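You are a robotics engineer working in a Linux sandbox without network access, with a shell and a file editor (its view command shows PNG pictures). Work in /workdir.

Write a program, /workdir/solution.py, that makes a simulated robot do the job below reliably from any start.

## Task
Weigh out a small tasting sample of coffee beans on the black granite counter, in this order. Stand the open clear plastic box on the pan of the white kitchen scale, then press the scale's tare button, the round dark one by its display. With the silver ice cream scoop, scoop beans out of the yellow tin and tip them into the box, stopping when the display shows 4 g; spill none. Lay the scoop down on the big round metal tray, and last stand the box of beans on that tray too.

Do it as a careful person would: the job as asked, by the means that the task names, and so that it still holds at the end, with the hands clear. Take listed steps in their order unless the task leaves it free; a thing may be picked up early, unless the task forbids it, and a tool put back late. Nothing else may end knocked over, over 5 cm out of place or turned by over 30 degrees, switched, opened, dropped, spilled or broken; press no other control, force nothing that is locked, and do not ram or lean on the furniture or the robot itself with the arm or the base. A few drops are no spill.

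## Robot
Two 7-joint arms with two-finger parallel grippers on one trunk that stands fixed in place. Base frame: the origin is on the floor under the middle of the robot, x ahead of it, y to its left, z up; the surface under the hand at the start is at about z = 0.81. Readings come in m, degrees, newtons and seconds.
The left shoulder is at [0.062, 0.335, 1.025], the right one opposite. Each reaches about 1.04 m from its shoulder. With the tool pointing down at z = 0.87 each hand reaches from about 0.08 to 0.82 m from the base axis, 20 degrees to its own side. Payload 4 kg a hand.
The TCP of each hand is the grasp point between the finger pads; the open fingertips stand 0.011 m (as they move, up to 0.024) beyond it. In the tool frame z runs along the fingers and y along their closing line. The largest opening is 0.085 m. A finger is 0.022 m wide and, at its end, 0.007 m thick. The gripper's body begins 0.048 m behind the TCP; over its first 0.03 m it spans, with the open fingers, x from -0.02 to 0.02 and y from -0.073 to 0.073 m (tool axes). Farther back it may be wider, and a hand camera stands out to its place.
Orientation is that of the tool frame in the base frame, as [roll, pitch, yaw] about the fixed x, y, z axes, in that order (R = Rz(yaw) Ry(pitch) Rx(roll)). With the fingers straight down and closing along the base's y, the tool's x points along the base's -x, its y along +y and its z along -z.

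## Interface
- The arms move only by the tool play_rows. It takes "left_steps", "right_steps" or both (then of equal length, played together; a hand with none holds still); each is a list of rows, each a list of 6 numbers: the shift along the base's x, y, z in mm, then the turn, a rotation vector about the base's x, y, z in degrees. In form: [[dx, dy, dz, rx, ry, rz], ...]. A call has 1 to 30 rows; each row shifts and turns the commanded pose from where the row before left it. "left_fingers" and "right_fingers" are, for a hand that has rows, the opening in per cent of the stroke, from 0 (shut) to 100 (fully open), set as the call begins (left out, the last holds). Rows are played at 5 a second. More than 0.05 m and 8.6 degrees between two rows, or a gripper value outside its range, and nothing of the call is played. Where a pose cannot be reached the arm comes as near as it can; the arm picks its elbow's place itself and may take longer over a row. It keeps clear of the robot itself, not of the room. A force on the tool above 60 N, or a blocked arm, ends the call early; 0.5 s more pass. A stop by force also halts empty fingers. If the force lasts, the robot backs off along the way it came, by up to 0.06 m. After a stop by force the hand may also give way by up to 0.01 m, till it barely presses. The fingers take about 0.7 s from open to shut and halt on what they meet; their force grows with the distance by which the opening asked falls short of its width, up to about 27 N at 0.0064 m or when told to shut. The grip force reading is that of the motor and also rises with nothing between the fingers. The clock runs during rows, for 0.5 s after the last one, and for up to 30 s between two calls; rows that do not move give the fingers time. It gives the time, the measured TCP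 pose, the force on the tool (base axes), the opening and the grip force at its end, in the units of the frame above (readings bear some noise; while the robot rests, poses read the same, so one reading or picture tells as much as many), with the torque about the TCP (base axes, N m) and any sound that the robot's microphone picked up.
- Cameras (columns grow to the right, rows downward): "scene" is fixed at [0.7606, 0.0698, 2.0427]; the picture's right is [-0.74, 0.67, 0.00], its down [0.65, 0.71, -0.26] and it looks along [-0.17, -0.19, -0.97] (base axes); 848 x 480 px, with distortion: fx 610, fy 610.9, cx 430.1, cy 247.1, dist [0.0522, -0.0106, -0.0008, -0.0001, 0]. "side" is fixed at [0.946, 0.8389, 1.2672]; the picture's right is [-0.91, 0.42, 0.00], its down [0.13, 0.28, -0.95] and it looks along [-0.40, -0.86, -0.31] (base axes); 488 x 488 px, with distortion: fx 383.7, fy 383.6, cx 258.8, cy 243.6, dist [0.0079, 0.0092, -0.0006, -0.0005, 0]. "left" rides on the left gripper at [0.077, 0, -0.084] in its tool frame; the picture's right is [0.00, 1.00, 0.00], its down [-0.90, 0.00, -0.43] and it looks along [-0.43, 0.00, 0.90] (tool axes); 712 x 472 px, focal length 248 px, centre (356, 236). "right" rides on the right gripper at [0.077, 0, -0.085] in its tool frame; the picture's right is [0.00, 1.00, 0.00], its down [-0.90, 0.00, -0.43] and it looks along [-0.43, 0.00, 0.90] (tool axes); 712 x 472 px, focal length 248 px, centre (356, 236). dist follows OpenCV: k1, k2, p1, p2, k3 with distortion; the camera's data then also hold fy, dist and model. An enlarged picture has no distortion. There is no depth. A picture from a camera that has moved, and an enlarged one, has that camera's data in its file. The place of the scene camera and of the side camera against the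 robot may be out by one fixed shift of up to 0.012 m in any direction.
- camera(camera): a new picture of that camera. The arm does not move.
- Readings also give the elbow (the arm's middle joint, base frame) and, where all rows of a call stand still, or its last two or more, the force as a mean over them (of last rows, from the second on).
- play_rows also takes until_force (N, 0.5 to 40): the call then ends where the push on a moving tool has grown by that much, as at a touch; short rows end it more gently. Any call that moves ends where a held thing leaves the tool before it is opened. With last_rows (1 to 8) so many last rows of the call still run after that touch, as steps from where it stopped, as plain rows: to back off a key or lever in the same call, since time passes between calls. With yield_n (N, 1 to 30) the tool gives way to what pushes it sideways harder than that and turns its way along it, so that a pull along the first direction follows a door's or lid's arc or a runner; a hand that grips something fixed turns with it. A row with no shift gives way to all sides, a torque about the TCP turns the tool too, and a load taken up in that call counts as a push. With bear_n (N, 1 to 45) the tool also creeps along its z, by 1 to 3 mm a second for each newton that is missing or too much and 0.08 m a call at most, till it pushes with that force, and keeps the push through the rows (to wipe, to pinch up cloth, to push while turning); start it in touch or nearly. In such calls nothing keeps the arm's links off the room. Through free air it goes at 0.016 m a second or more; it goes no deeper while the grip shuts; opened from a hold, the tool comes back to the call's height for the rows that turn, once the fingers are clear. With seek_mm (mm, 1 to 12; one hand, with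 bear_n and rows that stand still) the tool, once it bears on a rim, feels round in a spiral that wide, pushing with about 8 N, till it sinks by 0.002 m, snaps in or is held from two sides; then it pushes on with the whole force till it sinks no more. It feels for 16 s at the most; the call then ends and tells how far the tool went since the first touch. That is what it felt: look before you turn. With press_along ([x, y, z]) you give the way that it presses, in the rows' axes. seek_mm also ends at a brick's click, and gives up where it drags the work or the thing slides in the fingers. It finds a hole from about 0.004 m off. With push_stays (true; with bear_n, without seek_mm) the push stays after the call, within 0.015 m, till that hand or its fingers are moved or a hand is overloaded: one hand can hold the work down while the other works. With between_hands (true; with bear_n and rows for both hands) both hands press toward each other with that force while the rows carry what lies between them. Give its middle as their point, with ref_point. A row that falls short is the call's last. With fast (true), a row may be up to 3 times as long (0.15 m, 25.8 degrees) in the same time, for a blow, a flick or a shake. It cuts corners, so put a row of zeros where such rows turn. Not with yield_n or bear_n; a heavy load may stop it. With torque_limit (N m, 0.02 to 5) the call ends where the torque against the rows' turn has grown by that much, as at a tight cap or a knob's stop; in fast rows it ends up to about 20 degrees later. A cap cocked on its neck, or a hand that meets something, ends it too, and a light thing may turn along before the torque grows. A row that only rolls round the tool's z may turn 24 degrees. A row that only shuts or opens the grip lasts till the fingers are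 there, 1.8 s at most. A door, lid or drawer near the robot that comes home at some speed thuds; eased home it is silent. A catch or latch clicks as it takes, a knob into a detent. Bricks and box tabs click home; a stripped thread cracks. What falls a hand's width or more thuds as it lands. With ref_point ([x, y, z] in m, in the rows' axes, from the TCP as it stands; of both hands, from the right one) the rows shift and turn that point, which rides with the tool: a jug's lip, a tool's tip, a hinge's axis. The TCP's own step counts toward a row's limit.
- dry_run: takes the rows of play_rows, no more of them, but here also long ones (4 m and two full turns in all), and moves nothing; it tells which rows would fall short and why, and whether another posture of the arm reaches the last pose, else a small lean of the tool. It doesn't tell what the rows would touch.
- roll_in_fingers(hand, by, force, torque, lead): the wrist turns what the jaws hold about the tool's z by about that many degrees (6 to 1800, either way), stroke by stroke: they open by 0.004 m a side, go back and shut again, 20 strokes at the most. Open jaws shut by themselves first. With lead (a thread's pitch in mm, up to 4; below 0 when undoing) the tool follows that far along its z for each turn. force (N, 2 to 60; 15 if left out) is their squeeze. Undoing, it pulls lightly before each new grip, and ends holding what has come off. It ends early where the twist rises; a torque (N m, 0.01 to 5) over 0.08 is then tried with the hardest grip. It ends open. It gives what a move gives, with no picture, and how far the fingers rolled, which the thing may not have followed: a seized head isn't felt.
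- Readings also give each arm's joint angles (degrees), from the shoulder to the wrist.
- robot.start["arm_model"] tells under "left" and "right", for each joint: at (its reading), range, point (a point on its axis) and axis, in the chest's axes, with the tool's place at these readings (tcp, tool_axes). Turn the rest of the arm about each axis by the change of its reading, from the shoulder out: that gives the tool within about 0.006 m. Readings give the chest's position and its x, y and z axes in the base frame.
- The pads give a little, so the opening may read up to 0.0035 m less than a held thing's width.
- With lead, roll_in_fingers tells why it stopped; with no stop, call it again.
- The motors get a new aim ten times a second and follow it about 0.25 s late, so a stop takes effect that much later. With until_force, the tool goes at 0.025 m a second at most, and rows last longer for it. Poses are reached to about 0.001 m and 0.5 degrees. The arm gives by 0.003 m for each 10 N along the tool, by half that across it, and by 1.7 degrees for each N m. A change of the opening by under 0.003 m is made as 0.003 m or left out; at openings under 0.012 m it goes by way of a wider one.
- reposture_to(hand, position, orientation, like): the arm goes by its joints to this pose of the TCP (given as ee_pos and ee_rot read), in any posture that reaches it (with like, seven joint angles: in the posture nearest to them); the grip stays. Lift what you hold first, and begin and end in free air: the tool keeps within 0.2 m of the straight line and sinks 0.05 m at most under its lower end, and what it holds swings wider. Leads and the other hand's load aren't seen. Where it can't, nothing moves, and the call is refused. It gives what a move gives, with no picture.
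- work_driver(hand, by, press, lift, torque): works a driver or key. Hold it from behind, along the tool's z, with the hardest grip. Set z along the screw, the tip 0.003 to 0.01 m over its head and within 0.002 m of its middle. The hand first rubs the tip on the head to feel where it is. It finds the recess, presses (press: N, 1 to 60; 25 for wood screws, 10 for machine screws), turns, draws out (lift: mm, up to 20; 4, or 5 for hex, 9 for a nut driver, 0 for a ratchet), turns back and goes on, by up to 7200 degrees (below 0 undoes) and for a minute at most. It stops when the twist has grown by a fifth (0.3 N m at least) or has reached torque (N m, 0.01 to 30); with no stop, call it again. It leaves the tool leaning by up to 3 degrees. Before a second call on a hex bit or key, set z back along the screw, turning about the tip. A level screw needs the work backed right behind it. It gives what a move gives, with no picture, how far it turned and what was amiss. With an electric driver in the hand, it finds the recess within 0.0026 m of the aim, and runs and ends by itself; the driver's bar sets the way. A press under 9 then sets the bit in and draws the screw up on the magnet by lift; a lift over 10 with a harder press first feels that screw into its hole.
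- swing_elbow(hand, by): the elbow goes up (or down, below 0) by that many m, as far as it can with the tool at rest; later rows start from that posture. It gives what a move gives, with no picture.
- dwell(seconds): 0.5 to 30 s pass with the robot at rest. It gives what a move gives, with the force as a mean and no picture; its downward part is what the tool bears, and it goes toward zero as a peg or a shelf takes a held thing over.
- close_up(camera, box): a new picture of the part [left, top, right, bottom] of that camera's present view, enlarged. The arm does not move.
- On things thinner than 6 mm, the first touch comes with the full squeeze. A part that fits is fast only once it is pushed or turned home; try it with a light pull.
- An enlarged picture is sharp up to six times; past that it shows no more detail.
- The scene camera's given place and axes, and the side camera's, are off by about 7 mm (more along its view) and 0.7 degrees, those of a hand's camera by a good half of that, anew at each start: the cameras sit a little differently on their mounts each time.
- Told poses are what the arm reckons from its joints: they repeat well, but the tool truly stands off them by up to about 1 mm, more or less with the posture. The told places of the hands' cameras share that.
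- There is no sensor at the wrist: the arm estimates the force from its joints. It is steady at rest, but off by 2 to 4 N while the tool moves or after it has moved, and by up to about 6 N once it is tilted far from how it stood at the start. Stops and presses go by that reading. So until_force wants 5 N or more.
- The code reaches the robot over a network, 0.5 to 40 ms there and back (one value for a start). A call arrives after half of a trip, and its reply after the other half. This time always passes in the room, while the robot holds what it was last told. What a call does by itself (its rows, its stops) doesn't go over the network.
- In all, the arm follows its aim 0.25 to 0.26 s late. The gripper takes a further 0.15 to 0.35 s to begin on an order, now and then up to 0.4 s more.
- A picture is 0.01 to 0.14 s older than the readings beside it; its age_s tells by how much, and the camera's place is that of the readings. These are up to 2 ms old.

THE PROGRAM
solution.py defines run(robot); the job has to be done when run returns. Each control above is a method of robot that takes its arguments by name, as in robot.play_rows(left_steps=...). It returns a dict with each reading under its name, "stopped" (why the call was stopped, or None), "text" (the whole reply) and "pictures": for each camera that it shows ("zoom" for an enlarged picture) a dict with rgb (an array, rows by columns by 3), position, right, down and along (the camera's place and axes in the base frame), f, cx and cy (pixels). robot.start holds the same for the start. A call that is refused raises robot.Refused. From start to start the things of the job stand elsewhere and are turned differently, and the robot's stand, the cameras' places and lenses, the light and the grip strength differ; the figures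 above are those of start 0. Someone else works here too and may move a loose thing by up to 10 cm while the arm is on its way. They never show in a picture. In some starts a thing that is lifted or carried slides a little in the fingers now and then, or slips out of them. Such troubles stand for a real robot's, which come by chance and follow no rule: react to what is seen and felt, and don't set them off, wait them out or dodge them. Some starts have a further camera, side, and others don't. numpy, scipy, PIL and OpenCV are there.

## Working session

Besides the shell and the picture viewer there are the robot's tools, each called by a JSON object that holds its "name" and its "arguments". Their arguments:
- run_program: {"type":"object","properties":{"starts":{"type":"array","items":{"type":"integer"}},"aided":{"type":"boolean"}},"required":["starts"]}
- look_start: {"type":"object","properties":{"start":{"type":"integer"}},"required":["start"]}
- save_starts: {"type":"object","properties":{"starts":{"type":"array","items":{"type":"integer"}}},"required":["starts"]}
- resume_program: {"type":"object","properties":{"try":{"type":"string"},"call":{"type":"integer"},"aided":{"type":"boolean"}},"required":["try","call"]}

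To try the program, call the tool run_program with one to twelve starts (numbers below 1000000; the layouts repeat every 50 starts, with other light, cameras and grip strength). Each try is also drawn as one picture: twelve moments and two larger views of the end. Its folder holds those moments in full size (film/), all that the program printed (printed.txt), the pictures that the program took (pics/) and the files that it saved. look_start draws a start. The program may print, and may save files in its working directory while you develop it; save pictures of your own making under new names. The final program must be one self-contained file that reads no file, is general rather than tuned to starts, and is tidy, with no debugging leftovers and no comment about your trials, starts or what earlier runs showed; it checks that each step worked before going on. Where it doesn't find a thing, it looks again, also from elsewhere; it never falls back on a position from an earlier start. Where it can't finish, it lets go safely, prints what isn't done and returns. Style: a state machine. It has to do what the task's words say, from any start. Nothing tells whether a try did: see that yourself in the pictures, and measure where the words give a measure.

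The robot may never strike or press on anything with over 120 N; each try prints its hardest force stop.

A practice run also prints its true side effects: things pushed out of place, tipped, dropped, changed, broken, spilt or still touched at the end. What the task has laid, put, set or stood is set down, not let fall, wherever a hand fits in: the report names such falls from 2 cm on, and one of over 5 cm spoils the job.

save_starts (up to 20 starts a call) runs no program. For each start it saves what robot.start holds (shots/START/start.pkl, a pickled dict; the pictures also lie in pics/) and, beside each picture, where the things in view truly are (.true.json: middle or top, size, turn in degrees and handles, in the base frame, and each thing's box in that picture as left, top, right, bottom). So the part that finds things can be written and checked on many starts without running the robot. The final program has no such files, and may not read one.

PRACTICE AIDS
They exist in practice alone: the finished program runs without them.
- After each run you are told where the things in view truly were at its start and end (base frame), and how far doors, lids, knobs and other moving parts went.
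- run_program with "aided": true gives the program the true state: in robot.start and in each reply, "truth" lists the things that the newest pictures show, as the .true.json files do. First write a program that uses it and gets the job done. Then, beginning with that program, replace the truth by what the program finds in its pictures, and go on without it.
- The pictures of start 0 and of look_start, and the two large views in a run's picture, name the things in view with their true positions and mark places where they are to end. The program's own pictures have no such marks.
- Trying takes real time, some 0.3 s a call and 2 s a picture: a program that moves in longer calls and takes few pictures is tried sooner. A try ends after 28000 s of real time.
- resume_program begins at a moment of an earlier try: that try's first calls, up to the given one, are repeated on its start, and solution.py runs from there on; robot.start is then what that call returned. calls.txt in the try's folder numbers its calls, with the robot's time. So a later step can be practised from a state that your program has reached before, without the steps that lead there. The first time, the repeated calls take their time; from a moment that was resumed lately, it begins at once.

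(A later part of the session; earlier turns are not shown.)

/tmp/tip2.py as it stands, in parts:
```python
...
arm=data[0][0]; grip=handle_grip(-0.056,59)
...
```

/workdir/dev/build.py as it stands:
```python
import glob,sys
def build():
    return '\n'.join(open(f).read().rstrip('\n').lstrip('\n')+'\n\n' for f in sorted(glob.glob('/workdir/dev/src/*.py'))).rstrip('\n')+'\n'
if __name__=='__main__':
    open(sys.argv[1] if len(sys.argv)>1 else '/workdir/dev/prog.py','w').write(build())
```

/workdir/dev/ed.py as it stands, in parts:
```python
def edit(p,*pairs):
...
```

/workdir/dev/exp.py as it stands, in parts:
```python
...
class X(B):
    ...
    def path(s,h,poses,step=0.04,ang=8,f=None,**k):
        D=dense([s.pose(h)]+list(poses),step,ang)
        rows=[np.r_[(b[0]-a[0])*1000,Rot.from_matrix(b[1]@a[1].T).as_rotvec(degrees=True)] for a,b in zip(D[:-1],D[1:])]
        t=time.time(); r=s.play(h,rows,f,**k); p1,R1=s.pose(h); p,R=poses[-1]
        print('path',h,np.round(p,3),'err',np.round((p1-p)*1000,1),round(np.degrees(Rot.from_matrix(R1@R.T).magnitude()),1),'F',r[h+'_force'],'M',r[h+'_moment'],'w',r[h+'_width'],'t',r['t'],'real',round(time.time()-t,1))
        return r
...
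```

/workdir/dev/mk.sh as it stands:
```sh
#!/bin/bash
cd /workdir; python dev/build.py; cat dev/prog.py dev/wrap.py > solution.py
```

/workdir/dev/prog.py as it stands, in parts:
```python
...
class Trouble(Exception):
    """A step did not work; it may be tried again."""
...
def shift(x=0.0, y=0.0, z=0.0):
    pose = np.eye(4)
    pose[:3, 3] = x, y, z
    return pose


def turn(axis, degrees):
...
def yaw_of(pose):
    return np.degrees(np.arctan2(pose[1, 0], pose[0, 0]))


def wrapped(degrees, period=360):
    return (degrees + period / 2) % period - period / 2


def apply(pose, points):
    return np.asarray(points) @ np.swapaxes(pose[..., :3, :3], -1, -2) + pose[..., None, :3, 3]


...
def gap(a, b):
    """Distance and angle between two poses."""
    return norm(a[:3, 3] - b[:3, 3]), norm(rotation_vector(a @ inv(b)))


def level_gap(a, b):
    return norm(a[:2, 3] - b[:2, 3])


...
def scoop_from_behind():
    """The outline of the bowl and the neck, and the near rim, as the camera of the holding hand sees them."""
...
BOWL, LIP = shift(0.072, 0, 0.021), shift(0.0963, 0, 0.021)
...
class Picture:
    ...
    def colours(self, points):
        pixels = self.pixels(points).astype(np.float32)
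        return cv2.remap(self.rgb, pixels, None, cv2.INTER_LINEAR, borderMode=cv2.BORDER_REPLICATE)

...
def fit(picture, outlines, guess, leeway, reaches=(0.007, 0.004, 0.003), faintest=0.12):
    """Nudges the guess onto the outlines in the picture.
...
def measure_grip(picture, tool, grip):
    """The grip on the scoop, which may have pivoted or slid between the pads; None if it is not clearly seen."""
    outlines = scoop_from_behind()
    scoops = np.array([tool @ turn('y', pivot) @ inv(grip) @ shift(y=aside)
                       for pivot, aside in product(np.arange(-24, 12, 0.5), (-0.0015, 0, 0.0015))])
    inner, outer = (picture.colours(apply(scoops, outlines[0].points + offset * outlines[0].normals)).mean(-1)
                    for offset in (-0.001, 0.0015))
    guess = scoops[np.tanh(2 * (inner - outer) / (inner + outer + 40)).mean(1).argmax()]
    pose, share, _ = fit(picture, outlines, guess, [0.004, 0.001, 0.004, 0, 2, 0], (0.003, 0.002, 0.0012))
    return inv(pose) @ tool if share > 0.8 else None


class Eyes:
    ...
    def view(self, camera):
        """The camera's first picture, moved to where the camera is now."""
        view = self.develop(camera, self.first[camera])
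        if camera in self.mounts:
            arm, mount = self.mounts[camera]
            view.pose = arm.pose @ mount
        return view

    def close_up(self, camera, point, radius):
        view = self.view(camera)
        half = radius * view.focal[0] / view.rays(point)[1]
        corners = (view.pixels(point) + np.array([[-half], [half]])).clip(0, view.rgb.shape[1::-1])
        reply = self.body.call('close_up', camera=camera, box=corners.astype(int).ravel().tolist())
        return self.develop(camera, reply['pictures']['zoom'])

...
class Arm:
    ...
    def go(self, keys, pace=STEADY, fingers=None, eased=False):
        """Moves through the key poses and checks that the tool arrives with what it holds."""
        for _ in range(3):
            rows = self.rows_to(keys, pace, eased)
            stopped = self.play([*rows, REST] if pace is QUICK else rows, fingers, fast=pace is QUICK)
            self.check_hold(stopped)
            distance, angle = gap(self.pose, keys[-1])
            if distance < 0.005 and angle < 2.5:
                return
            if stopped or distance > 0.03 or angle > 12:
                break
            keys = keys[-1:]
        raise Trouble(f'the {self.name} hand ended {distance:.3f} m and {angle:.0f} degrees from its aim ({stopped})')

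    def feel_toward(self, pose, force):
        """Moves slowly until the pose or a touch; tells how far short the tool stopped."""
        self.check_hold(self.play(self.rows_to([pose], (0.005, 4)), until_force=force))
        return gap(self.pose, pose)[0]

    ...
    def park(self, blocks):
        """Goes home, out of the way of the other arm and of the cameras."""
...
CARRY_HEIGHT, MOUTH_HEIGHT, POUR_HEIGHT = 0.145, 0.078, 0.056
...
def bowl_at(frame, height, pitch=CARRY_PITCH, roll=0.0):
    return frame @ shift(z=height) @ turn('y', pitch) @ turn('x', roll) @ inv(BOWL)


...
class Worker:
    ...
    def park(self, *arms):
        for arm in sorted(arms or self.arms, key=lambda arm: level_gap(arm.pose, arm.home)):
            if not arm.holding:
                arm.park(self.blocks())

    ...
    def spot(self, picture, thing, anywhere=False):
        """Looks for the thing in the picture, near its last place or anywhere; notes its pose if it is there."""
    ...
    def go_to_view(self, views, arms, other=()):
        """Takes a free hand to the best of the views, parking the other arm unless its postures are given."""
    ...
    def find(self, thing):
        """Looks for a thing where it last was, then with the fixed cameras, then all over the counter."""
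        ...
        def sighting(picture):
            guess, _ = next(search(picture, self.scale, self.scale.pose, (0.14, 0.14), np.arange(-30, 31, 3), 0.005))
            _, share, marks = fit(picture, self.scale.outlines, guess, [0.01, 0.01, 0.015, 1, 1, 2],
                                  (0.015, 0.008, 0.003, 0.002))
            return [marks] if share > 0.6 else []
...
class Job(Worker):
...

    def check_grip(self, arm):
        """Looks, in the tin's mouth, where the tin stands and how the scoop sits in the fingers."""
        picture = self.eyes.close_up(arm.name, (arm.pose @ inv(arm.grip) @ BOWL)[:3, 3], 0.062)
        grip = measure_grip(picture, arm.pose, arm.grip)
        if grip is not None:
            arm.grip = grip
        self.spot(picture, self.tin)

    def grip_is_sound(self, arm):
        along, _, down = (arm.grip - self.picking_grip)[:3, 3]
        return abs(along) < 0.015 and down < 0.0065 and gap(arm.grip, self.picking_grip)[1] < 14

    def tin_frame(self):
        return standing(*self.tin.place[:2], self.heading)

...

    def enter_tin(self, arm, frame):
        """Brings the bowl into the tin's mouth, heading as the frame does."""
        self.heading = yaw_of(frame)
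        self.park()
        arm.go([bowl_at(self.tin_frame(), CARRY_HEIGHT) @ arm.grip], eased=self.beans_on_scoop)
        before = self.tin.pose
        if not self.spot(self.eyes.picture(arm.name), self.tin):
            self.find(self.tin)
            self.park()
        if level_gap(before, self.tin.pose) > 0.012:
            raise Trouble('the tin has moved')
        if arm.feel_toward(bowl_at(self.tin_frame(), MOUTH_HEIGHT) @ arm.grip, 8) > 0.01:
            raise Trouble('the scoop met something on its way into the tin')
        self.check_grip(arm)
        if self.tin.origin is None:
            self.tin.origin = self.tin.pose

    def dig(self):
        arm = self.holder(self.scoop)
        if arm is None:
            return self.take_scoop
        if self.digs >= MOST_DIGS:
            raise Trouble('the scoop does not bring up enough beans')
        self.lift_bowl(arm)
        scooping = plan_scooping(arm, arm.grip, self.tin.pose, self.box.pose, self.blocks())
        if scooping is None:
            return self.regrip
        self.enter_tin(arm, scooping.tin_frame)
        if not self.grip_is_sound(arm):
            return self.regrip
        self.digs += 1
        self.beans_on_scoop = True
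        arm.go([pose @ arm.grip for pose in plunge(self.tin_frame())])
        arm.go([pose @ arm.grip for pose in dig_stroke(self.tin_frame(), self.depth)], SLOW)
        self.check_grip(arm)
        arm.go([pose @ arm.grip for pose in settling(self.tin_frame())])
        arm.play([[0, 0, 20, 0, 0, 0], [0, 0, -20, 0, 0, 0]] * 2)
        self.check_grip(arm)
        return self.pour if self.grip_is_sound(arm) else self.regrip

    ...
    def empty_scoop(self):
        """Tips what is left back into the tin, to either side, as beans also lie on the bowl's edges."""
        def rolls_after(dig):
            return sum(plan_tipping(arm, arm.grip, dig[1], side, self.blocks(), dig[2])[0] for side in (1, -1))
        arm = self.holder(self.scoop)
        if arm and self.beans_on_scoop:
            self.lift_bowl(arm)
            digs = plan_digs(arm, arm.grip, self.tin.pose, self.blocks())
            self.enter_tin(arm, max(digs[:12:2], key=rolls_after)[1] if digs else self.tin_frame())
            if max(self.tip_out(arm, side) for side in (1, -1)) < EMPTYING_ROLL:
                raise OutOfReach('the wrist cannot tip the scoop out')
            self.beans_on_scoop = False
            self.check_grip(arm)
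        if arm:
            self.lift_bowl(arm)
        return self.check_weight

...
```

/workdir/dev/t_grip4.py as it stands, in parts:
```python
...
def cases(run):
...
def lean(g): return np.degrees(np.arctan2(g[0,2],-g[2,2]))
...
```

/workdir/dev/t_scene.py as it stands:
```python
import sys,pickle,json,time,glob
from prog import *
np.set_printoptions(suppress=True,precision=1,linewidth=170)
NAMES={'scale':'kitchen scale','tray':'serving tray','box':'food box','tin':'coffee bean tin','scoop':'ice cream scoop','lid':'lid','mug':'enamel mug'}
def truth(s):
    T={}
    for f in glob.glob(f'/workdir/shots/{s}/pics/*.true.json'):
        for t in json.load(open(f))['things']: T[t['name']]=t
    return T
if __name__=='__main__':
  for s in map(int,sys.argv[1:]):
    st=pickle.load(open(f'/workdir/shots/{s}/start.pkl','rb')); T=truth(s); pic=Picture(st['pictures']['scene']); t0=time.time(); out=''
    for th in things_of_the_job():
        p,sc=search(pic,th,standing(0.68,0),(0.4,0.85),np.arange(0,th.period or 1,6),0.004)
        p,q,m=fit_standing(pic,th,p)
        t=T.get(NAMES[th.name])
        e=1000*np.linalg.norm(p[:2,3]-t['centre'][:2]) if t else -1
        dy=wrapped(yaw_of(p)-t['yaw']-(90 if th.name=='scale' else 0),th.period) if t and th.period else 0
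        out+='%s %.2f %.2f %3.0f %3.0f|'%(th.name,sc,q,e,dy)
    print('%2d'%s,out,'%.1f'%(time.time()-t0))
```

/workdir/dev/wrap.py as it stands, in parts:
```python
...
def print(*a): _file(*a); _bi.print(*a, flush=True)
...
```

```bash
cd /workdir/dev; cat t_grip5.py; echo -----; cat t_grip4.py; echo -----; cat wrap.py; echo ----; cat fake.py; ls /workdir/runs
```

```text
import sys; sys.path.insert(0,'/workdir/dev')
from t_grip4 import *
def meas(p,tool,grip):
    o=scoop_from_behind()
    G=list(product(np.arange(-30,12,0.5),(-0.0015,0,0.0015)))
    sc=np.array([tool@turn('y',pv)@inv(grip)@shift(y=a) for pv,a in G])
    i,u=(p.colours(apply(sc,o[0].points+f*o[0].normals)).mean(-1) for f in (-0.001,0.0015))
    s=np.tanh(2*(i-u)/(i+u+40)).mean(1); k=s.argmax()
    pose,share,marks=fit(p,o,sc[k],[0.004,0.001,0.004,0,2,0],(0.003,0.002,0.0012))
    return inv(pose)@tool,share
def bowl(g): return (inv(g)@BOWL)[:3,3]
S=[];A=[]
for run in sys.argv[1:]:
    P=pictures(run); M=mounts(run)
    for c,p,tool,grip,now in cases(run):
        g,sh=meas(p,tool,grip); S.append(sh)
        prev=[k for k in P if k<c][-1]; cam=P[prev][:-4].split('_')[-1]
        if c-prev==2 and cam in('left','right'):
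            q=Picture(load(P[prev]),0.0,M[cam]); g2,sh2=meas(q,q.told_pose@inv(MOUNT[cam]),grip)
            d=1000*norm(bowl(g2)-bowl(g)); A.append((d,sh2))
            if d>5 or sh2<0.75 or abs(lean(g)-lean(grip))>8: print(run[-8:],c,'prior %.1f mouth %.1f (%.2f) above %.1f (%.2f) bowl diff %.1f'%(lean(grip),lean(g),sh,lean(g2),sh2,d),1000*g[:3,3],1000*g2[:3,3])
print('mouth shares',len(S),np.sort(S)[:14].round(2).tolist(),np.median(S))
A=np.array(A); print('above',len(A),'diff pct',np.percentile(A[:,0],[50,90,100]),'shares',np.sort(A[:,1])[:10].round(2).tolist())
-----
"""Replays all grip measurements of runs against the logged results."""
import sys,pickle; sys.path.insert(0,'/workdir/dev')
from replay import *
np.set_printoptions(suppress=True,precision=1,linewidth=200)
st=pickle.load(open('/workdir/shots/0/start.pkl','rb')); b=Body(type('R',(),{'start':st})); e=Eyes(b)
MOUNT={n:m for n,(a,m) in e.mounts.items()}
def cases(run):
    P=pictures(run); M=mounts(run); side='left'; grip=None; out=[]
    for l in open(run+'/printed.txt'):
        m=re.search(r'go (left|right) .* w ([\d.]+)',l)
        if m and 20<float(m[2])<29: side=m[1]
        if 'STATE take_scoop' in l: grip=None
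        if '  grip' in l:
            c=int(re.match(r'\[(\d+)',l)[1]); p=Picture(load(P[c]),0.0,M[side]); tool=p.told_pose@inv(MOUNT[side])
            m=re.search(r'lean ([\d.]+) \[(.*?)\]',l)
            now=m and shift(*np.array(m[2].split(),float)/1000)@leaning(float(m[1]))
            if grip is None: grip=handle_grip(-0.055,60 if not m or float(m[1])>56 else 48)
            out.append((c,p,tool,grip,now))
            if m: grip=now
    return out
def lean(g): return np.degrees(np.arctan2(g[0,2],-g[2,2]))
if __name__=='__main__':
  for run in sys.argv[1:]:
    for c,p,tool,grip,now in cases(run):
        if now is not None: continue
        o=scoop_from_behind()
        G=list(product(np.arange(-40,12,0.5),(-0.0015,0,0.0015)))
        sc=np.array([tool@turn('y',pv)@inv(grip)@shift(y=a) for pv,a in G])
        i,u=(p.colours(apply(sc,o[0].points+f*o[0].normals)).mean(-1) for f in (-0.001,0.0015))
        s=np.tanh(2*(i-u)/(i+u+40)).mean(1); k=s.argmax()
        pose,share,marks=fit(p,o,sc[k],[0.004,0.001,0.004,0,2,0],(0.003,0.002,0.0012)); g=inv(pose)@tool
        print(run[-8:],c,'prior %.1f'%lean(grip),'guess',G[k],'score %.2f'%s[k],'share %.2f'%share,marks.sought,len(marks.points),'lean %.1f'%lean(g),1000*g[:3,3],'shown %.2f'%p.shows(apply(pose,o[0].points)).mean())
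-----


# ===== development logging
import time as _time, traceback as _tb
np.set_printoptions(suppress=True, precision=1, linewidth=200)
_N = {'scale':'kitchen scale','tray':'serving tray','box':'food box','tin':'coffee bean tin','scoop':'ice cream scoop','lid':'lid','mug':'enamel mug'}
_T = {}
_S = {'n': 0, 't': 0}
import builtins as _bi
def _file(*a):
    with open('devlog.txt', 'a') as f: _bi.print(*a, file=f)
def print(*a): _file(*a); _bi.print(*a, flush=True)
def _log(*a): _file('[%d %.0fs]' % (_S['n'], _S['t']), *a)
def _truth(r):
    for t in r.get('truth') or []: _T[t['name']] = t
_call = Body.call
def _logged_call(self, control, **k):
    _S['n'] += 1
    r = _call(self, control, **k)
    _S['t'] = r.get('t', _S['t']); _truth(r)
    if r.get('stopped'): _log('  stopped', r['stopped'][:90])
    if control == 'reposture_to': _log('  reposture', k['hand'], np.array(r[k['hand'] + '_joint angles']), np.array(k['like']))
    if 'sound' in r and r['sound']: _log('  sound', r['sound'])
    return r
Body.call = _logged_call
def _err(thing):
    t = _T.get(_N[thing.name])
    if not t: return ''
    return 'err %s yaw %.1f' % (1000 * (thing.place[:2] - t['centre'][:2]), wrapped(yaw_of(thing.pose) - t['yaw'] - 90 * (thing.name == 'scale'), thing.period) if thing.period else 0)
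_spot = Worker.spot
def _logged_spot(self, picture, thing, *a, **k):
    ok = _spot(self, picture, thing, *a, **k)
    _log('  spot', thing.name, 'hand' if picture.opening is not None else 'fixed', *(('(%.3f %.3f %.0f)' % (*thing.place[:2], yaw_of(thing.pose)), _err(thing)) if ok else ('NOT SEEN',)))
    return ok
Worker.spot = _logged_spot
_go = Arm.go
def _logged_go(self, keys, *a, **k):
    q = np.degrees(self.forecast(np.array([keys]))[1][0, -1])
    try: return _go(self, keys, *a, **k)
    finally:
        d = np.degrees(self.joints[0]) - q
        _log('  go', self.name, np.round(1000 * keys[-1][:3, 3]).astype(int), 'off %.1f mm %.1f' % (1000 * gap(self.pose, keys[-1])[0], gap(self.pose, keys[-1])[1]), 'w %.1f' % (1000 * self.width),
             'q', np.round(np.degrees(self.joints[0])).astype(int), *(('FORECAST OFF', np.round(d).astype(int)) if np.abs(d).max() > 6 else ()))
Arm.go = _logged_go
_feel = Arm.feel_toward
def _logged_feel(self, pose, force):
    r = _feel(self, pose, force); _log('  feel', self.name, 'short %.1f' % (1000 * r), self.body.readings[self.name + '_force']); return r
Arm.feel_toward = _logged_feel
_sf = Arm.set_fingers
def _logged_sf(self, o):
    _sf(self, o); _log('  fingers', self.name, o, 'w %.1f' % (1000 * self.width))
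Arm.set_fingers = _logged_sf
_rd = read_display
def read_display(*a):
    g = _rd(*a); _log('  display', 'hand' if a[0].opening is not None else 'scene', g); return g
_mg = measure_grip
def measure_grip(picture, tool, grip):
    g = _mg(picture, tool, grip)
    t = _T.get(_N['scoop'])
    if g is None: _log('  grip NOT SEEN')
    else: _log('  grip lean %.1f' % np.degrees(np.arctan2(g[0, 2], -g[2, 2])), 1000 * g[:3, 3], 'err', t and 1000 * ((tool @ inv(g) @ shift(z=0.013))[:3, 3] - t['centre']))
    return g
_cal = Eyes.calibrate
def _logged_cal(self, sightings, guess):
    import pickle
    pose = _cal(self, sightings, guess)
    for c, e in self.errors.items(): _log('  mount', c, len(sightings.get(c, [])), 1000 * e[:3, 3], np.round(rotation_vector(e), 2).tolist())
    t = _T.get(_N['scale'])
    _log('  scale', t and 1000 * (pose[:2, 3] - t['centre'][:2]), 'rms', [round(1000 * float(np.median(np.abs(m.misses(pose)))), 2) for s in sightings.values() for m in s])
    return pose
Eyes.calibrate = _logged_cal
import functools as _ft
def _state(name):
    f = getattr(Job, name)
    @_ft.wraps(f)
    def g(self, *a, **k):
        _log('STATE', name, 'cpu %.1f' % _time.process_time()); return f(self, *a, **k)
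    setattr(Job, name, g)
for _n in 'survey box_to_scale tare fetch_tin take_scoop turn_scoop dig pour empty_scoop check_weight regrip lay_scoop return_tin box_to_tray finish recover give_up'.split():
    if hasattr(Job, _n): _state(_n)
def run(robot):
    _truth(robot.start)
    try: Job(robot).run()
    except Exception: print(_tb.format_exc())
----
"""Kinematic stand-in for the robot, with perception replaced by the truth: tests the planning."""
import sys,time,json,glob,pickle,traceback
sys.path.insert(0,'/workdir/dev')
import prog as S
from prog import *
from t_scene import truth,NAMES
class Fake:
    class Refused(Exception): pass
    def __init__(s,n):
        s.start=pickle.load(open(f'/workdir/shots/{n}/start.pkl','rb')); s.b=Body(s); s.t=0; s.r=dict(s.start); s.b.readings=s.r
        s.q={a.name:a.joints for a in s.b.arms}; s.pics=0
    def out(s):
        for a in s.b.arms:
            T=a.forward(s.q[a.name])[0][0]
            s.r[a.name+'_ee_pos']=T[:3,3].tolist(); s.r[a.name+'_ee_rot']=Rotation.from_matrix(T[:3,:3]).as_euler('xyz',degrees=True).tolist(); s.r[a.name+'_joint angles']=np.degrees(s.q[a.name][0]).tolist()
        s.r['stopped']=None; s.r['t']=s.t; return dict(s.r)
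    def play_rows(s,**k):
        for a in s.b.arms:
            rows=k.get(a.name+'_steps')
            if rows is None: continue
            T=a.forward(s.q[a.name])[0][0]; assert 1<=len(rows)<=30
            for r in rows:
                m=3 if k.get('fast') else 1
                assert norm(r[:3])<=50*m and norm(r[3:])<=8.6*m,r
                T=T.copy(); T[:3,3]+=np.array(r[:3])/1000; T[:3,:3]=Rotation.from_rotvec(r[3:],degrees=True).as_matrix()@T[:3,:3]
                for i in range(3): s.q[a.name]=a.follow(s.q[a.name],T[None])
                s.t+=max(0.2,norm(r[:3])/25 if k.get('until_force') else 0)
            f=k.get(a.name+'_fingers')
            if f is not None:
                s.r[a.name+'_width']=f*0.00085 if f else (0.0265 if s.r[a.name+'_width']>0.045 else 0.007); s.t+=0.8*(len(rows)==1)
        s.t+=0.5; return s.out()
    def reposture_to(s,hand,position,orientation,like): s.q[hand]=np.radians([like]); s.t+=5; s.rep+=1; return s.out()
    rep=0
    def swing_elbow(s,hand,by): return s.out()
    def dwell(s,seconds): s.t+=seconds; return s.out()
    def camera(s,camera): s.pics+=1; return {'pictures':s.start['pictures']}
    def close_up(s,camera,box): s.pics+=1; return {'pictures':{'zoom':s.start['pictures'][camera]}}
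def go(n,verbose=False):
    T=truth(n); robot=Fake(n); log=[]
    class J(Job):
        def spot(s,picture,thing,anywhere=False):
            if thing.pose is None:
                t=T.get(NAMES[thing.name]); sc=T['kitchen scale']; F=standing(*sc['centre'][:2],sc['yaw']+90)
                if t: thing.pose=standing(*t['centre'][:2],t['yaw']+90*(thing.name=='scale'))
                else: thing.pose=F@(shift(0.18,0.44) if thing.name=='mug' else standing(-0.14,-0.4,90,0))
            return True
        def put(s,arm,places,sag=0.):
            th=arm.holding; Job.put(s,arm,places,sag); log.append('%s:%s(%.2f %.2f)'%(arm.name[0],th.name,*th.place[:2]))
        def tip_out(s,arm,side):
            r=Job.tip_out(s,arm,side); log.append('roll%d:%d'%(side,r)); return r
    state={'n':0}
    def rd(p,pose):
        d=(pose@DISPLAY.pose@shift(z=0.018))[:3,3]
        if p.opening is None:
            eye=p.pose[:3,3]; sight=np.linspace(d,eye,80)[1:]
            room=min((norm(sight[:,None]-a.postures()[0],axis=-1)-BALL_RADII).min() for a in j.arms)
            if room<0.015:
                log.append('[occl %s]'%('pour' if j.holder(j.scoop) else 'x')); return None
        if 'tare' in ' '.join(j.undone): return 80 if 'box on the scale' in ' '.join(j.undone) else 0
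        state['n']+=1; return min(4,state['n']//6)
    S.read_display=rd; S.measure_grip=lambda p,t,g: g@turn('y',DROOP); S.search=lambda *a:iter([(None,1)]); S.fit=lambda *a:(None,1,1); Eyes.calibrate=lambda s,a,g:g
    S.print=lambda *a: log.append('!'+' '.join(map(str,a)))
    t0=time.process_time(); j=J(robot)
    try: j.run()
    except Exception: log.append(traceback.format_exc()[-900:])
    print(n,'t %.0f cpu %.0f pics %d rep %d'%(robot.t,time.process_time()-t0,robot.pics,robot.rep),'head %s'%(j.heading and round(j.heading)),' '.join(l for i,l in enumerate(log) if i==0 or l!=log[i-1]),flush=True)
DROOP=-1.5
if __name__=='__main__':
    for n in map(int,sys.argv[1:]): go(n)
003_start19
004_start0
005_start27
006_start8
007_start20
008_start13
009_start13
010_start0
010_start1
010_start2
010_start3
010_start4
010_start5
011_start13
012_start113
012_start13
012_start163
012_start63
013_start213
013_start263
013_start313
013_start363
014_start1
014_start12
014_start3
014_start8
015_start16
015_start19
015_start22
015_start3
016_start313
016_start363
016_start57
016_start75
017_start0
017_start1
017_start2
017_start4
017_start5
017_start6
017_start7
017_start8
018_start0
019_start0
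019_start1
019_start2
019_start3
020_start0
020_start10
020_start11
020_start12
020_start13
020_start2
020_start6
020_start9
021_start64
021_start65
021_start67
021_start68
021_start70
021_start71
021_start73
021_start74
021_start76
021_start77
021_start78
021_start79
022_start100
022_start101
022_start103
022_start104
022_start105
022_start107
022_start108
022_start116
022_start119
022_start122
022_start125
022_start129
```

```bash
cd /workdir/dev; cat > t_grip6.py <<'EOF'
import sys; sys.path.insert(0,'/workdir/dev')
from t_grip4 import *
def meas(p,tool,grip):
    o=scoop_from_behind()
    G=list(product(np.arange(-30,12,0.5),(-0.0015,0,0.0015)))
    sc=np.array([tool@turn('y',pv)@inv(grip)@shift(y=a) for pv,a in G])
    i,u=(p.colours(apply(sc,o[0].points+f*o[0].normals)).mean(-1) for f in (-0.001,0.0015))
    s=np.tanh(2*(i-u)/(i+u+40)).mean(1); k=s.argmax()
    pose,share,marks=fit(p,o,sc[k],[0.004,0.001,0.004,0,2,0],(0.003,0.002,0.0012))
    return inv(pose)@tool,share
S=[];F=[];H=[]
for run in sys.argv[1:]:
    for c,p,tool,grip,now in cases(run):
        g,sh=meas(p,tool,grip); S.append(sh)
        g2,sh2=meas(p,tool,g@turn('y',-45)); F.append((sh2,abs(lean(g2)-lean(g))))
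        g3,sh3=meas(p,tool,g@turn('y',20)); H.append((sh3,abs(lean(g3)-lean(g))))
print(len(S),np.sort(S)[:10].round(2).tolist())
for X in (F,H):
    X=np.array(X); bad=X[:,1]>3
    print('wrong',bad.sum(),'shares of wrong',np.sort(X[bad,0])[::-1][:20].round(2).tolist(),'right lowest',np.sort(X[~bad,0])[:10].round(2).tolist())
EOF
OMP_NUM_THREADS=1 python t_grip6.py /workdir/runs/022_*
```

```text
93 [0.74, 0.76, 0.76, 0.78, 0.8, 0.81, 0.83, 0.85, 0.88, 0.88]
wrong 93 shares of wrong [0.54, 0.52, 0.51, 0.5, 0.49, 0.48, 0.47, 0.47, 0.46, 0.43, 0.42, 0.42, 0.42, 0.42, 0.42, 0.41, 0.4, 0.4, 0.39, 0.38] right lowest []
wrong 93 shares of wrong [0.51, 0.49, 0.49, 0.48, 0.47, 0.47, 0.46, 0.46, 0.45, 0.45, 0.45, 0.44, 0.44, 0.44, 0.42, 0.41, 0.4, 0.4, 0.4, 0.4] right lowest []
```

```bash
cd /workdir/dev; cat > /tmp/e1.py <<'EOF'
import sys; sys.path.insert(0,'/workdir/dev')
from ed import edit
edit('src/30_sight.py',
 ("np.arange(-24, 12, 0.5)", "np.arange(-30, 12, 0.5)"),
 ("return inv(pose) @ tool if share > 0.8 else None", "return inv(pose) @ tool if share > 0.62 else None"))
edit('src/60_worker.py',
 ("""            for _ in range(3):
                self.go_to_view(views, [arm])
                sightings[arm.name] += sighting(self.eyes.picture(arm.name))
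                views = [(cost, pose) for cost, pose in views if abs(wrapped(yaw_of(pose) - yaw_of(arm.pose))) > 70]
""", """            with suppress(OutOfReach):
                for _ in range(3):
                    self.go_to_view(views, [arm])
                    sightings[arm.name] += sighting(self.eyes.picture(arm.name))
                    views = [view for view in views if abs(wrapped(yaw_of(view[1]) - yaw_of(arm.pose))) > 70]
"""))
edit('src/70_job.py',
 (("    def check_grip(self, arm):", "    def tin_frame(self):"), '''    def check_grip(self, arm):
        """Looks, in the tin's mouth, at the tin and the scoop; tells whether the scoop is seen to be well held."""
        picture = self.eyes.close_up(arm.name, (arm.pose @ inv(arm.grip) @ BOWL)[:3, 3], 0.062)
        self.spot(picture, self.tin)
        grip = measure_grip(picture, arm.pose, arm.grip)
        if grip is None:
            return False
        arm.grip = grip
        along, _, down = (grip - self.picking_grip)[:3, 3]
        return abs(along) < 0.015 and down < 0.0065 and gap(grip, self.picking_grip)[1] < 14

'''),
 (("    def enter_tin(self, arm, frame):", "    def dig(self):"), '''    def enter_tin(self, arm, frame):
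        """Brings the bowl into the tin's mouth, heading as the frame does."""
        self.heading = yaw_of(frame)
        self.park()
        arm.go([bowl_at(self.tin_frame(), CARRY_HEIGHT) @ arm.grip], eased=self.beans_on_scoop)
        before, picture = self.tin.pose, self.eyes.picture(arm.name)
        if not self.spot(picture, self.tin):
            self.find(self.tin)
            self.park()
        if level_gap(before, self.tin.pose) > 0.012:
            raise Trouble('the tin has moved')
        grip = measure_grip(picture, arm.pose, arm.grip)
        if grip is not None and gap(grip, arm.grip)[1] > 4:
            arm.grip = grip
            arm.go([bowl_at(self.tin_frame(), CARRY_HEIGHT) @ grip], eased=True)
        if arm.feel_toward(bowl_at(self.tin_frame(), MOUTH_HEIGHT) @ arm.grip, 8) > 0.01:
            raise Trouble('the scoop met something on its way into the tin')
        if self.tin.origin is None:
            self.tin.origin = self.tin.pose

'''),
 ("""        if not self.grip_is_sound(arm):
            return self.regrip
        self.digs += 1""", """        if not self.check_grip(arm):
            return self.regrip
        self.digs += 1"""),
 ("""        self.check_grip(arm)
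        return self.pour if self.grip_is_sound(arm) else self.regrip""", """        return self.pour if self.check_grip(arm) else self.regrip"""),
 ("""if digs else self.tin_frame())
""", """if digs else self.tin_frame())
            self.check_grip(arm)
"""))
EOF
cat ed.py; python /tmp/e1.py; python build.py; sed -n '/def check_grip/,/def choose_pour/p;/def empty_scoop/,/def check_weight/p' src/70_job.py; awk 'length>120' prog.py
```

```text
def edit(p,*pairs):
    p='/workdir/dev/'+p
    s=open(p).read()
    for a,b in pairs:
        if isinstance(a,tuple):
            i=s.index(a[0]); j=s.index(a[1],i) if a[1] else len(s); s=s[:i]+b+s[j:]
        else:
            assert s.count(a)==1,(p,a,s.count(a)); s=s.replace(a,b)
    open(p,'w').write(s)
    def check_grip(self, arm):
        """Looks, in the tin's mouth, at the tin and the scoop; tells whether the scoop is seen to be well held."""
        picture = self.eyes.close_up(arm.name, (arm.pose @ inv(arm.grip) @ BOWL)[:3, 3], 0.062)
        self.spot(picture, self.tin)
        grip = measure_grip(picture, arm.pose, arm.grip)
        if grip is None:
            return False
        arm.grip = grip
        along, _, down = (grip - self.picking_grip)[:3, 3]
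        return abs(along) < 0.015 and down < 0.0065 and gap(grip, self.picking_grip)[1] < 14

    def tin_frame(self):
        return standing(*self.tin.place[:2], self.heading)

    def lift_bowl(self, arm):
        """Raises the bowl, if it is lower, to the height at which it is carried."""
        bowl = arm.pose @ inv(arm.grip) @ BOWL
        if bowl[2, 3] < COUNTER + CARRY_HEIGHT - 0.005:
            arm.go([raised(arm.pose, COUNTER + CARRY_HEIGHT - bowl[2, 3])], eased=self.beans_on_scoop)

    def enter_tin(self, arm, frame):
        """Brings the bowl into the tin's mouth, heading as the frame does."""
        self.heading = yaw_of(frame)
        self.park()
        arm.go([bowl_at(self.tin_frame(), CARRY_HEIGHT) @ arm.grip], eased=self.beans_on_scoop)
        before, picture = self.tin.pose, self.eyes.picture(arm.name)
        if not self.spot(picture, self.tin):
            self.find(self.tin)
            self.park()
        if level_gap(before, self.tin.pose) > 0.012:
            raise Trouble('the tin has moved')
        grip = measure_grip(picture, arm.pose, arm.grip)
        if grip is not None and gap(grip, arm.grip)[1] > 4:
            arm.grip = grip
            arm.go([bowl_at(self.tin_frame(), CARRY_HEIGHT) @ grip], eased=True)
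        if arm.feel_toward(bowl_at(self.tin_frame(), MOUTH_HEIGHT) @ arm.grip, 8) > 0.01:
            raise Trouble('the scoop met something on its way into the tin')
        if self.tin.origin is None:
            self.tin.origin = self.tin.pose

    def dig(self):
        arm = self.holder(self.scoop)
        if arm is None:
            return self.take_scoop
        if self.digs >= MOST_DIGS:
            raise Trouble('the scoop does not bring up enough beans')
        self.lift_bowl(arm)
        scooping = plan_scooping(arm, arm.grip, self.tin.pose, self.box.pose, self.blocks())
        if scooping is None:
            return self.regrip
        self.enter_tin(arm, scooping.tin_frame)
        if not self.check_grip(arm):
            return self.regrip
        self.digs += 1
        self.beans_on_scoop = True
        arm.go([pose @ arm.grip for pose in plunge(self.tin_frame())])
        arm.go([pose @ arm.grip for pose in dig_stroke(self.tin_frame(), self.depth)], SLOW)
        self.check_grip(arm)
        arm.go([pose @ arm.grip for pose in settling(self.tin_frame())])
        arm.play([[0, 0, 20, 0, 0, 0], [0, 0, -20, 0, 0, 0]] * 2)
        return self.pour if self.check_grip(arm) else self.regrip

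    def choose_pour(self, arm):
    def empty_scoop(self):
        """Tips what is left back into the tin, to either side, as beans also lie on the bowl's edges."""
        def rolls_after(dig):
            return sum(plan_tipping(arm, arm.grip, dig[1], side, self.blocks(), dig[2])[0] for side in (1, -1))
        arm = self.holder(self.scoop)
        if arm and self.beans_on_scoop:
            self.lift_bowl(arm)
            digs = plan_digs(arm, arm.grip, self.tin.pose, self.blocks())
            self.enter_tin(arm, max(digs[:12:2], key=rolls_after)[1] if digs else self.tin_frame())
            self.check_grip(arm)
            if max(self.tip_out(arm, side) for side in (1, -1)) < EMPTYING_ROLL:
                raise OutOfReach('the wrist cannot tip the scoop out')
            self.beans_on_scoop = False
            self.check_grip(arm)
        if arm:
            self.lift_bowl(arm)
        return self.check_weight

    def check_weight(self):
```

```bash
cd /workdir; (OMP_NUM_THREADS=1 python dev/fake.py $(seq 0 2 29) > /tmp/f0.txt 2>&1 &  OMP_NUM_THREADS=1 python dev/fake.py $(seq 1 2 29) > /tmp/f1.txt 2>&1; wait); cat /tmp/f0.txt /tmp/f1.txt | cut -c1-260
```

```text
0 t 300 cpu 13 pics 73 rep 2 head -105 r:box(0.65 -0.10) [occl x] l:tin(0.58 0.11) l:scoop(0.47 0.39) [occl pour] roll1:115 roll-1:115 l:scoop(0.77 -0.42) l:tin(0.79 0.08) r:box(0.88 -0.42) !Done.
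2 t 253 cpu 9 pics 70 rep 1 head -60 l:box(0.60 0.11) [occl x] [occl pour] roll1:115 roll-1:115 l:scoop(0.75 -0.42) r:box(0.82 -0.37) !Done.
4 t 256 cpu 10 pics 71 rep 2 head 30 r:box(0.60 0.20) [occl x] l:scoop(0.58 0.56) [occl pour] roll1:115 roll-1:115 l:scoop(0.81 -0.21) r:box(0.78 -0.29) !Done.
6 t 272 cpu 10 pics 70 rep 2 head -90 r:box(0.60 -0.07) [occl x] l:scoop(0.68 0.21) roll1:115 roll-1:115 l:scoop(0.54 -0.45) r:scoop(0.72 -0.56) r:box(0.80 -0.52) !Done.
8 t 287 cpu 10 pics 72 rep 1 head 60 r:box(0.60 -0.15) [occl x] l:scoop(0.51 0.21) [occl pour] roll1:115 roll-1:115 l:scoop(0.54 -0.52) r:scoop(0.69 -0.51) r:box(0.78 -0.53) !Done.
10 t 290 cpu 9 pics 72 rep 0 head 45 l:box(0.60 0.07) [occl x] [occl pour] roll1:115 roll-1:115 l:scoop(0.58 0.42) roll1:115 roll-1:115 l:scoop(0.89 -0.21) r:box(0.82 -0.32) !Done.
12 t 279 cpu 10 pics 72 rep 2 head -45 r:box(0.60 -0.04) [occl x] l:tin(0.58 0.14) [occl pour] roll1:115 roll-1:115 l:scoop(0.70 -0.46) l:tin(0.79 0.21) r:box(0.79 -0.45) !Done.
14 t 276 cpu 10 pics 70 rep 0 head -105 r:box(0.60 0.00) [occl x] l:scoop(0.58 0.56) roll1:115 roll-1:115 l:scoop(0.54 -0.42) r:scoop(0.71 -0.52) r:box(0.81 -0.53) !Done.
16 t 284 cpu 10 pics 72 rep 3 head -135 r:box(0.65 -0.14) [occl x] l:scoop(0.65 0.46) [occl pour] roll1:115 roll-1:115 l:scoop(0.58 -0.38) r:scoop(0.76 -0.56) r:box(0.87 -0.47) !Done.
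18 t 256 cpu 9 pics 69 rep 1 head 30 l:box(0.60 0.21) [occl x] l:scoop(0.47 0.60) [occl pour] roll1:115 roll-1:115 l:scoop(0.74 -0.22) r:box(0.74 -0.31) !Done.
20 t 292 cpu 10 pics 71 rep 3 head 30 r:box(0.60 -0.12) l:tin(0.65 0.11) [occl pour] roll1:115 roll-1:115 l:scoop(0.65 -0.35) r:scoop(0.76 -0.53) l:tin(0.73 0.05) r:box(0.82 -0.60) !Done.
22 t 371 cpu 14 pics 79 rep 1 head 45 r:box(0.60 -0.14) r:tin(0.61 -0.31) l:scoop(0.51 0.21) [occl pour] roll1:115 roll-1:115 r:scoop(0.79 -0.24) [occl pour] roll1:115 roll-1:115 r:scoop(0.70 -0.50) r:tin(0.76 -0.06) r:box(0.78 -0.55) !Done.
24 t 251 cpu 8 pics 70 rep 2 head -45 r:box(0.60 0.15) [occl x] [occl pour] roll1:115 roll-1:115 l:scoop(0.75 -0.38) r:box(0.89 -0.36) !Done.
26 t 284 cpu 10 pics 71 rep 3 head 30 l:box(0.60 0.18) [occl x] l:tin(0.61 0.39) l:scoop(0.51 0.63) [occl pour] roll1:115 roll-1:115 l:scoop(0.71 -0.28) l:tin(0.77 0.47) r:box(0.79 -0.24) !Done.
28 t 294 cpu 11 pics 71 rep 2 head -105 r:box(0.60 -0.14) l:tin(0.54 0.04) l:scoop(0.65 0.18) [occl pour] roll1:115 roll-1:115 l:scoop(0.67 -0.49) l:tin(0.72 0.11) r:box(0.76 -0.47) !Done.
1 t 289 cpu 10 pics 69 rep 2 head 30 r:box(0.65 0.14) [occl x] l:tin(0.61 0.39) l:scoop(0.51 0.56) roll1:115 roll-1:115 l:scoop(0.74 -0.22) l:tin(0.81 0.20) r:box(0.81 -0.18) !Done.
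3 t 281 cpu 9 pics 69 rep 0 head 90 r:box(0.68 -0.00) l:scoop(0.65 0.25) [occl pour] roll1:115 roll-1:115 l:scoop(0.88 -0.27) r:box(0.82 -0.40) !Done.
5 t 248 cpu 8 pics 70 rep 1 head -45 r:box(0.60 0.11) [occl x] [occl pour] roll1:115 roll-1:115 l:scoop(0.76 -0.27) r:box(0.83 -0.20) !Done.
7 t 290 cpu 11 pics 69 rep 2 head -60 l:box(0.70 0.10) [occl x] l:tin(0.61 0.42) l:scoop(0.51 0.21) roll1:115 roll-1:115 l:scoop(0.78 -0.36) l:tin(0.90 0.31) r:box(0.88 -0.27) !Done.
9 t 245 cpu 7 pics 70 rep 1 head -45 l:box(0.60 0.13) [occl x] [occl pour] roll1:115 roll-1:115 l:scoop(0.67 -0.22) r:box(0.77 -0.24) !Done.
11 t 279 cpu 10 pics 72 rep 0 head -90 r:box(0.71 -0.00) [occl x] l:tin(0.61 0.18) [occl pour] roll1:115 roll-1:115 l:scoop(0.81 -0.36) l:tin(0.87 0.15) r:box(0.93 -0.30) !Done.
13 t 246 cpu 8 pics 68 rep 0 head 45 r:box(0.65 0.09) [occl pour] roll1:115 roll-1:115 l:scoop(0.88 -0.20) r:box(0.81 -0.33) !Done.
15 t 287 cpu 11 pics 74 rep 0 head 45 r:box(0.56 -0.00) [occl x] l:scoop(0.54 0.42) [occl pour] roll1:115 roll-1:115 l:scoop(0.54 -0.52) r:scoop(0.72 -0.53) r:box(0.80 -0.48) !Done.
17 t 243 cpu 8 pics 68 rep 2 head 30 r:box(0.60 -0.04) [occl x] [occl pour] roll1:115 roll-1:115 l:scoop(0.70 -0.49) r:box(0.79 -0.46) !Done.
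19 t 269 cpu 10 pics 68 rep 2 head 90 l:box(0.74 -0.10) [occl x] r:tin(0.61 -0.24) roll1:115 roll-1:115 r:scoop(0.50 0.41) r:tin(0.72 -0.28) l:box(0.58 0.46) !Done.
21 t 292 cpu 10 pics 72 rep 2 head -90 r:box(0.74 -0.00) [occl x] l:tin(0.61 0.21) [occl pour] roll1:115 roll-1:115 l:scoop(0.80 -0.39) l:tin(0.88 0.24) r:box(0.94 -0.37) !Done.
23 t 266 cpu 9 pics 71 rep 2 head 75 l:box(0.60 0.18) [occl x] l:scoop(0.75 0.28) [occl pour] roll1:115 roll-1:115 l:scoop(0.76 -0.13) r:box(0.81 -0.26) !Done.
25 t 289 cpu 12 pics 70 rep 0 head -105 r:box(0.79 -0.05) [occl x] roll1:115 roll-1:115 l:scoop(0.47 0.32) roll1:115 roll-1:115 l:scoop(0.54 -0.17) r:scoop(0.83 -0.40) r:box(0.95 -0.31) !Done.
27 t 246 cpu 8 pics 68 rep 1 head 75 r:box(0.72 -0.00) [occl x] [occl pour] roll1:115 roll-1:115 l:scoop(0.82 -0.24) r:box(0.82 -0.38) !Done.
29 t 289 cpu 11 pics 69 rep 1 head 15 r:box(0.60 -0.20) [occl x] r:tin(0.54 -0.03) roll1:115 roll-1:115 l:scoop(0.40 -0.21) r:scoop(0.77 -0.54) r:tin(0.75 -0.03) r:box(0.80 -0.69) !Done.
```

```bash
cd /workdir; dev/mk.sh; cp solution.py dev/sol_023.py; cat dev/post.sh
```

```text
#!/bin/bash
# summary of a batch: dev/post.sh 021
cd /workdir
for r in runs/$1_*; do f=$(find $r -name devlog.txt); [ -n "$f" ] && cp $f $r/printed.txt
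echo "== $r $(grep -c 'FORECAST OFF' $r/printed.txt) off; grips $(grep 'grip ' $r/printed.txt | awk '{printf "%s ",$5}')"; grep -v "^\[" $r/printed.txt | cut -c1-200 | head; grep "sound" $r/printed.txt | cut -c1-170| head -4
grep "STATE" $r/printed.txt | awk '{printf "%s ", $4}' | sed 's/survey box_to_scale tare fetch_tin/../; s/empty_scoop check_weight lay_scoop return_tin box_to_tray finish/../'; echo;  grep display $r/printed.txt | awk '{v=$5; if(v=="None")v="?"; else if(length(v)>1)v="(" v ")"; printf "%s", v}'; echo; done
```

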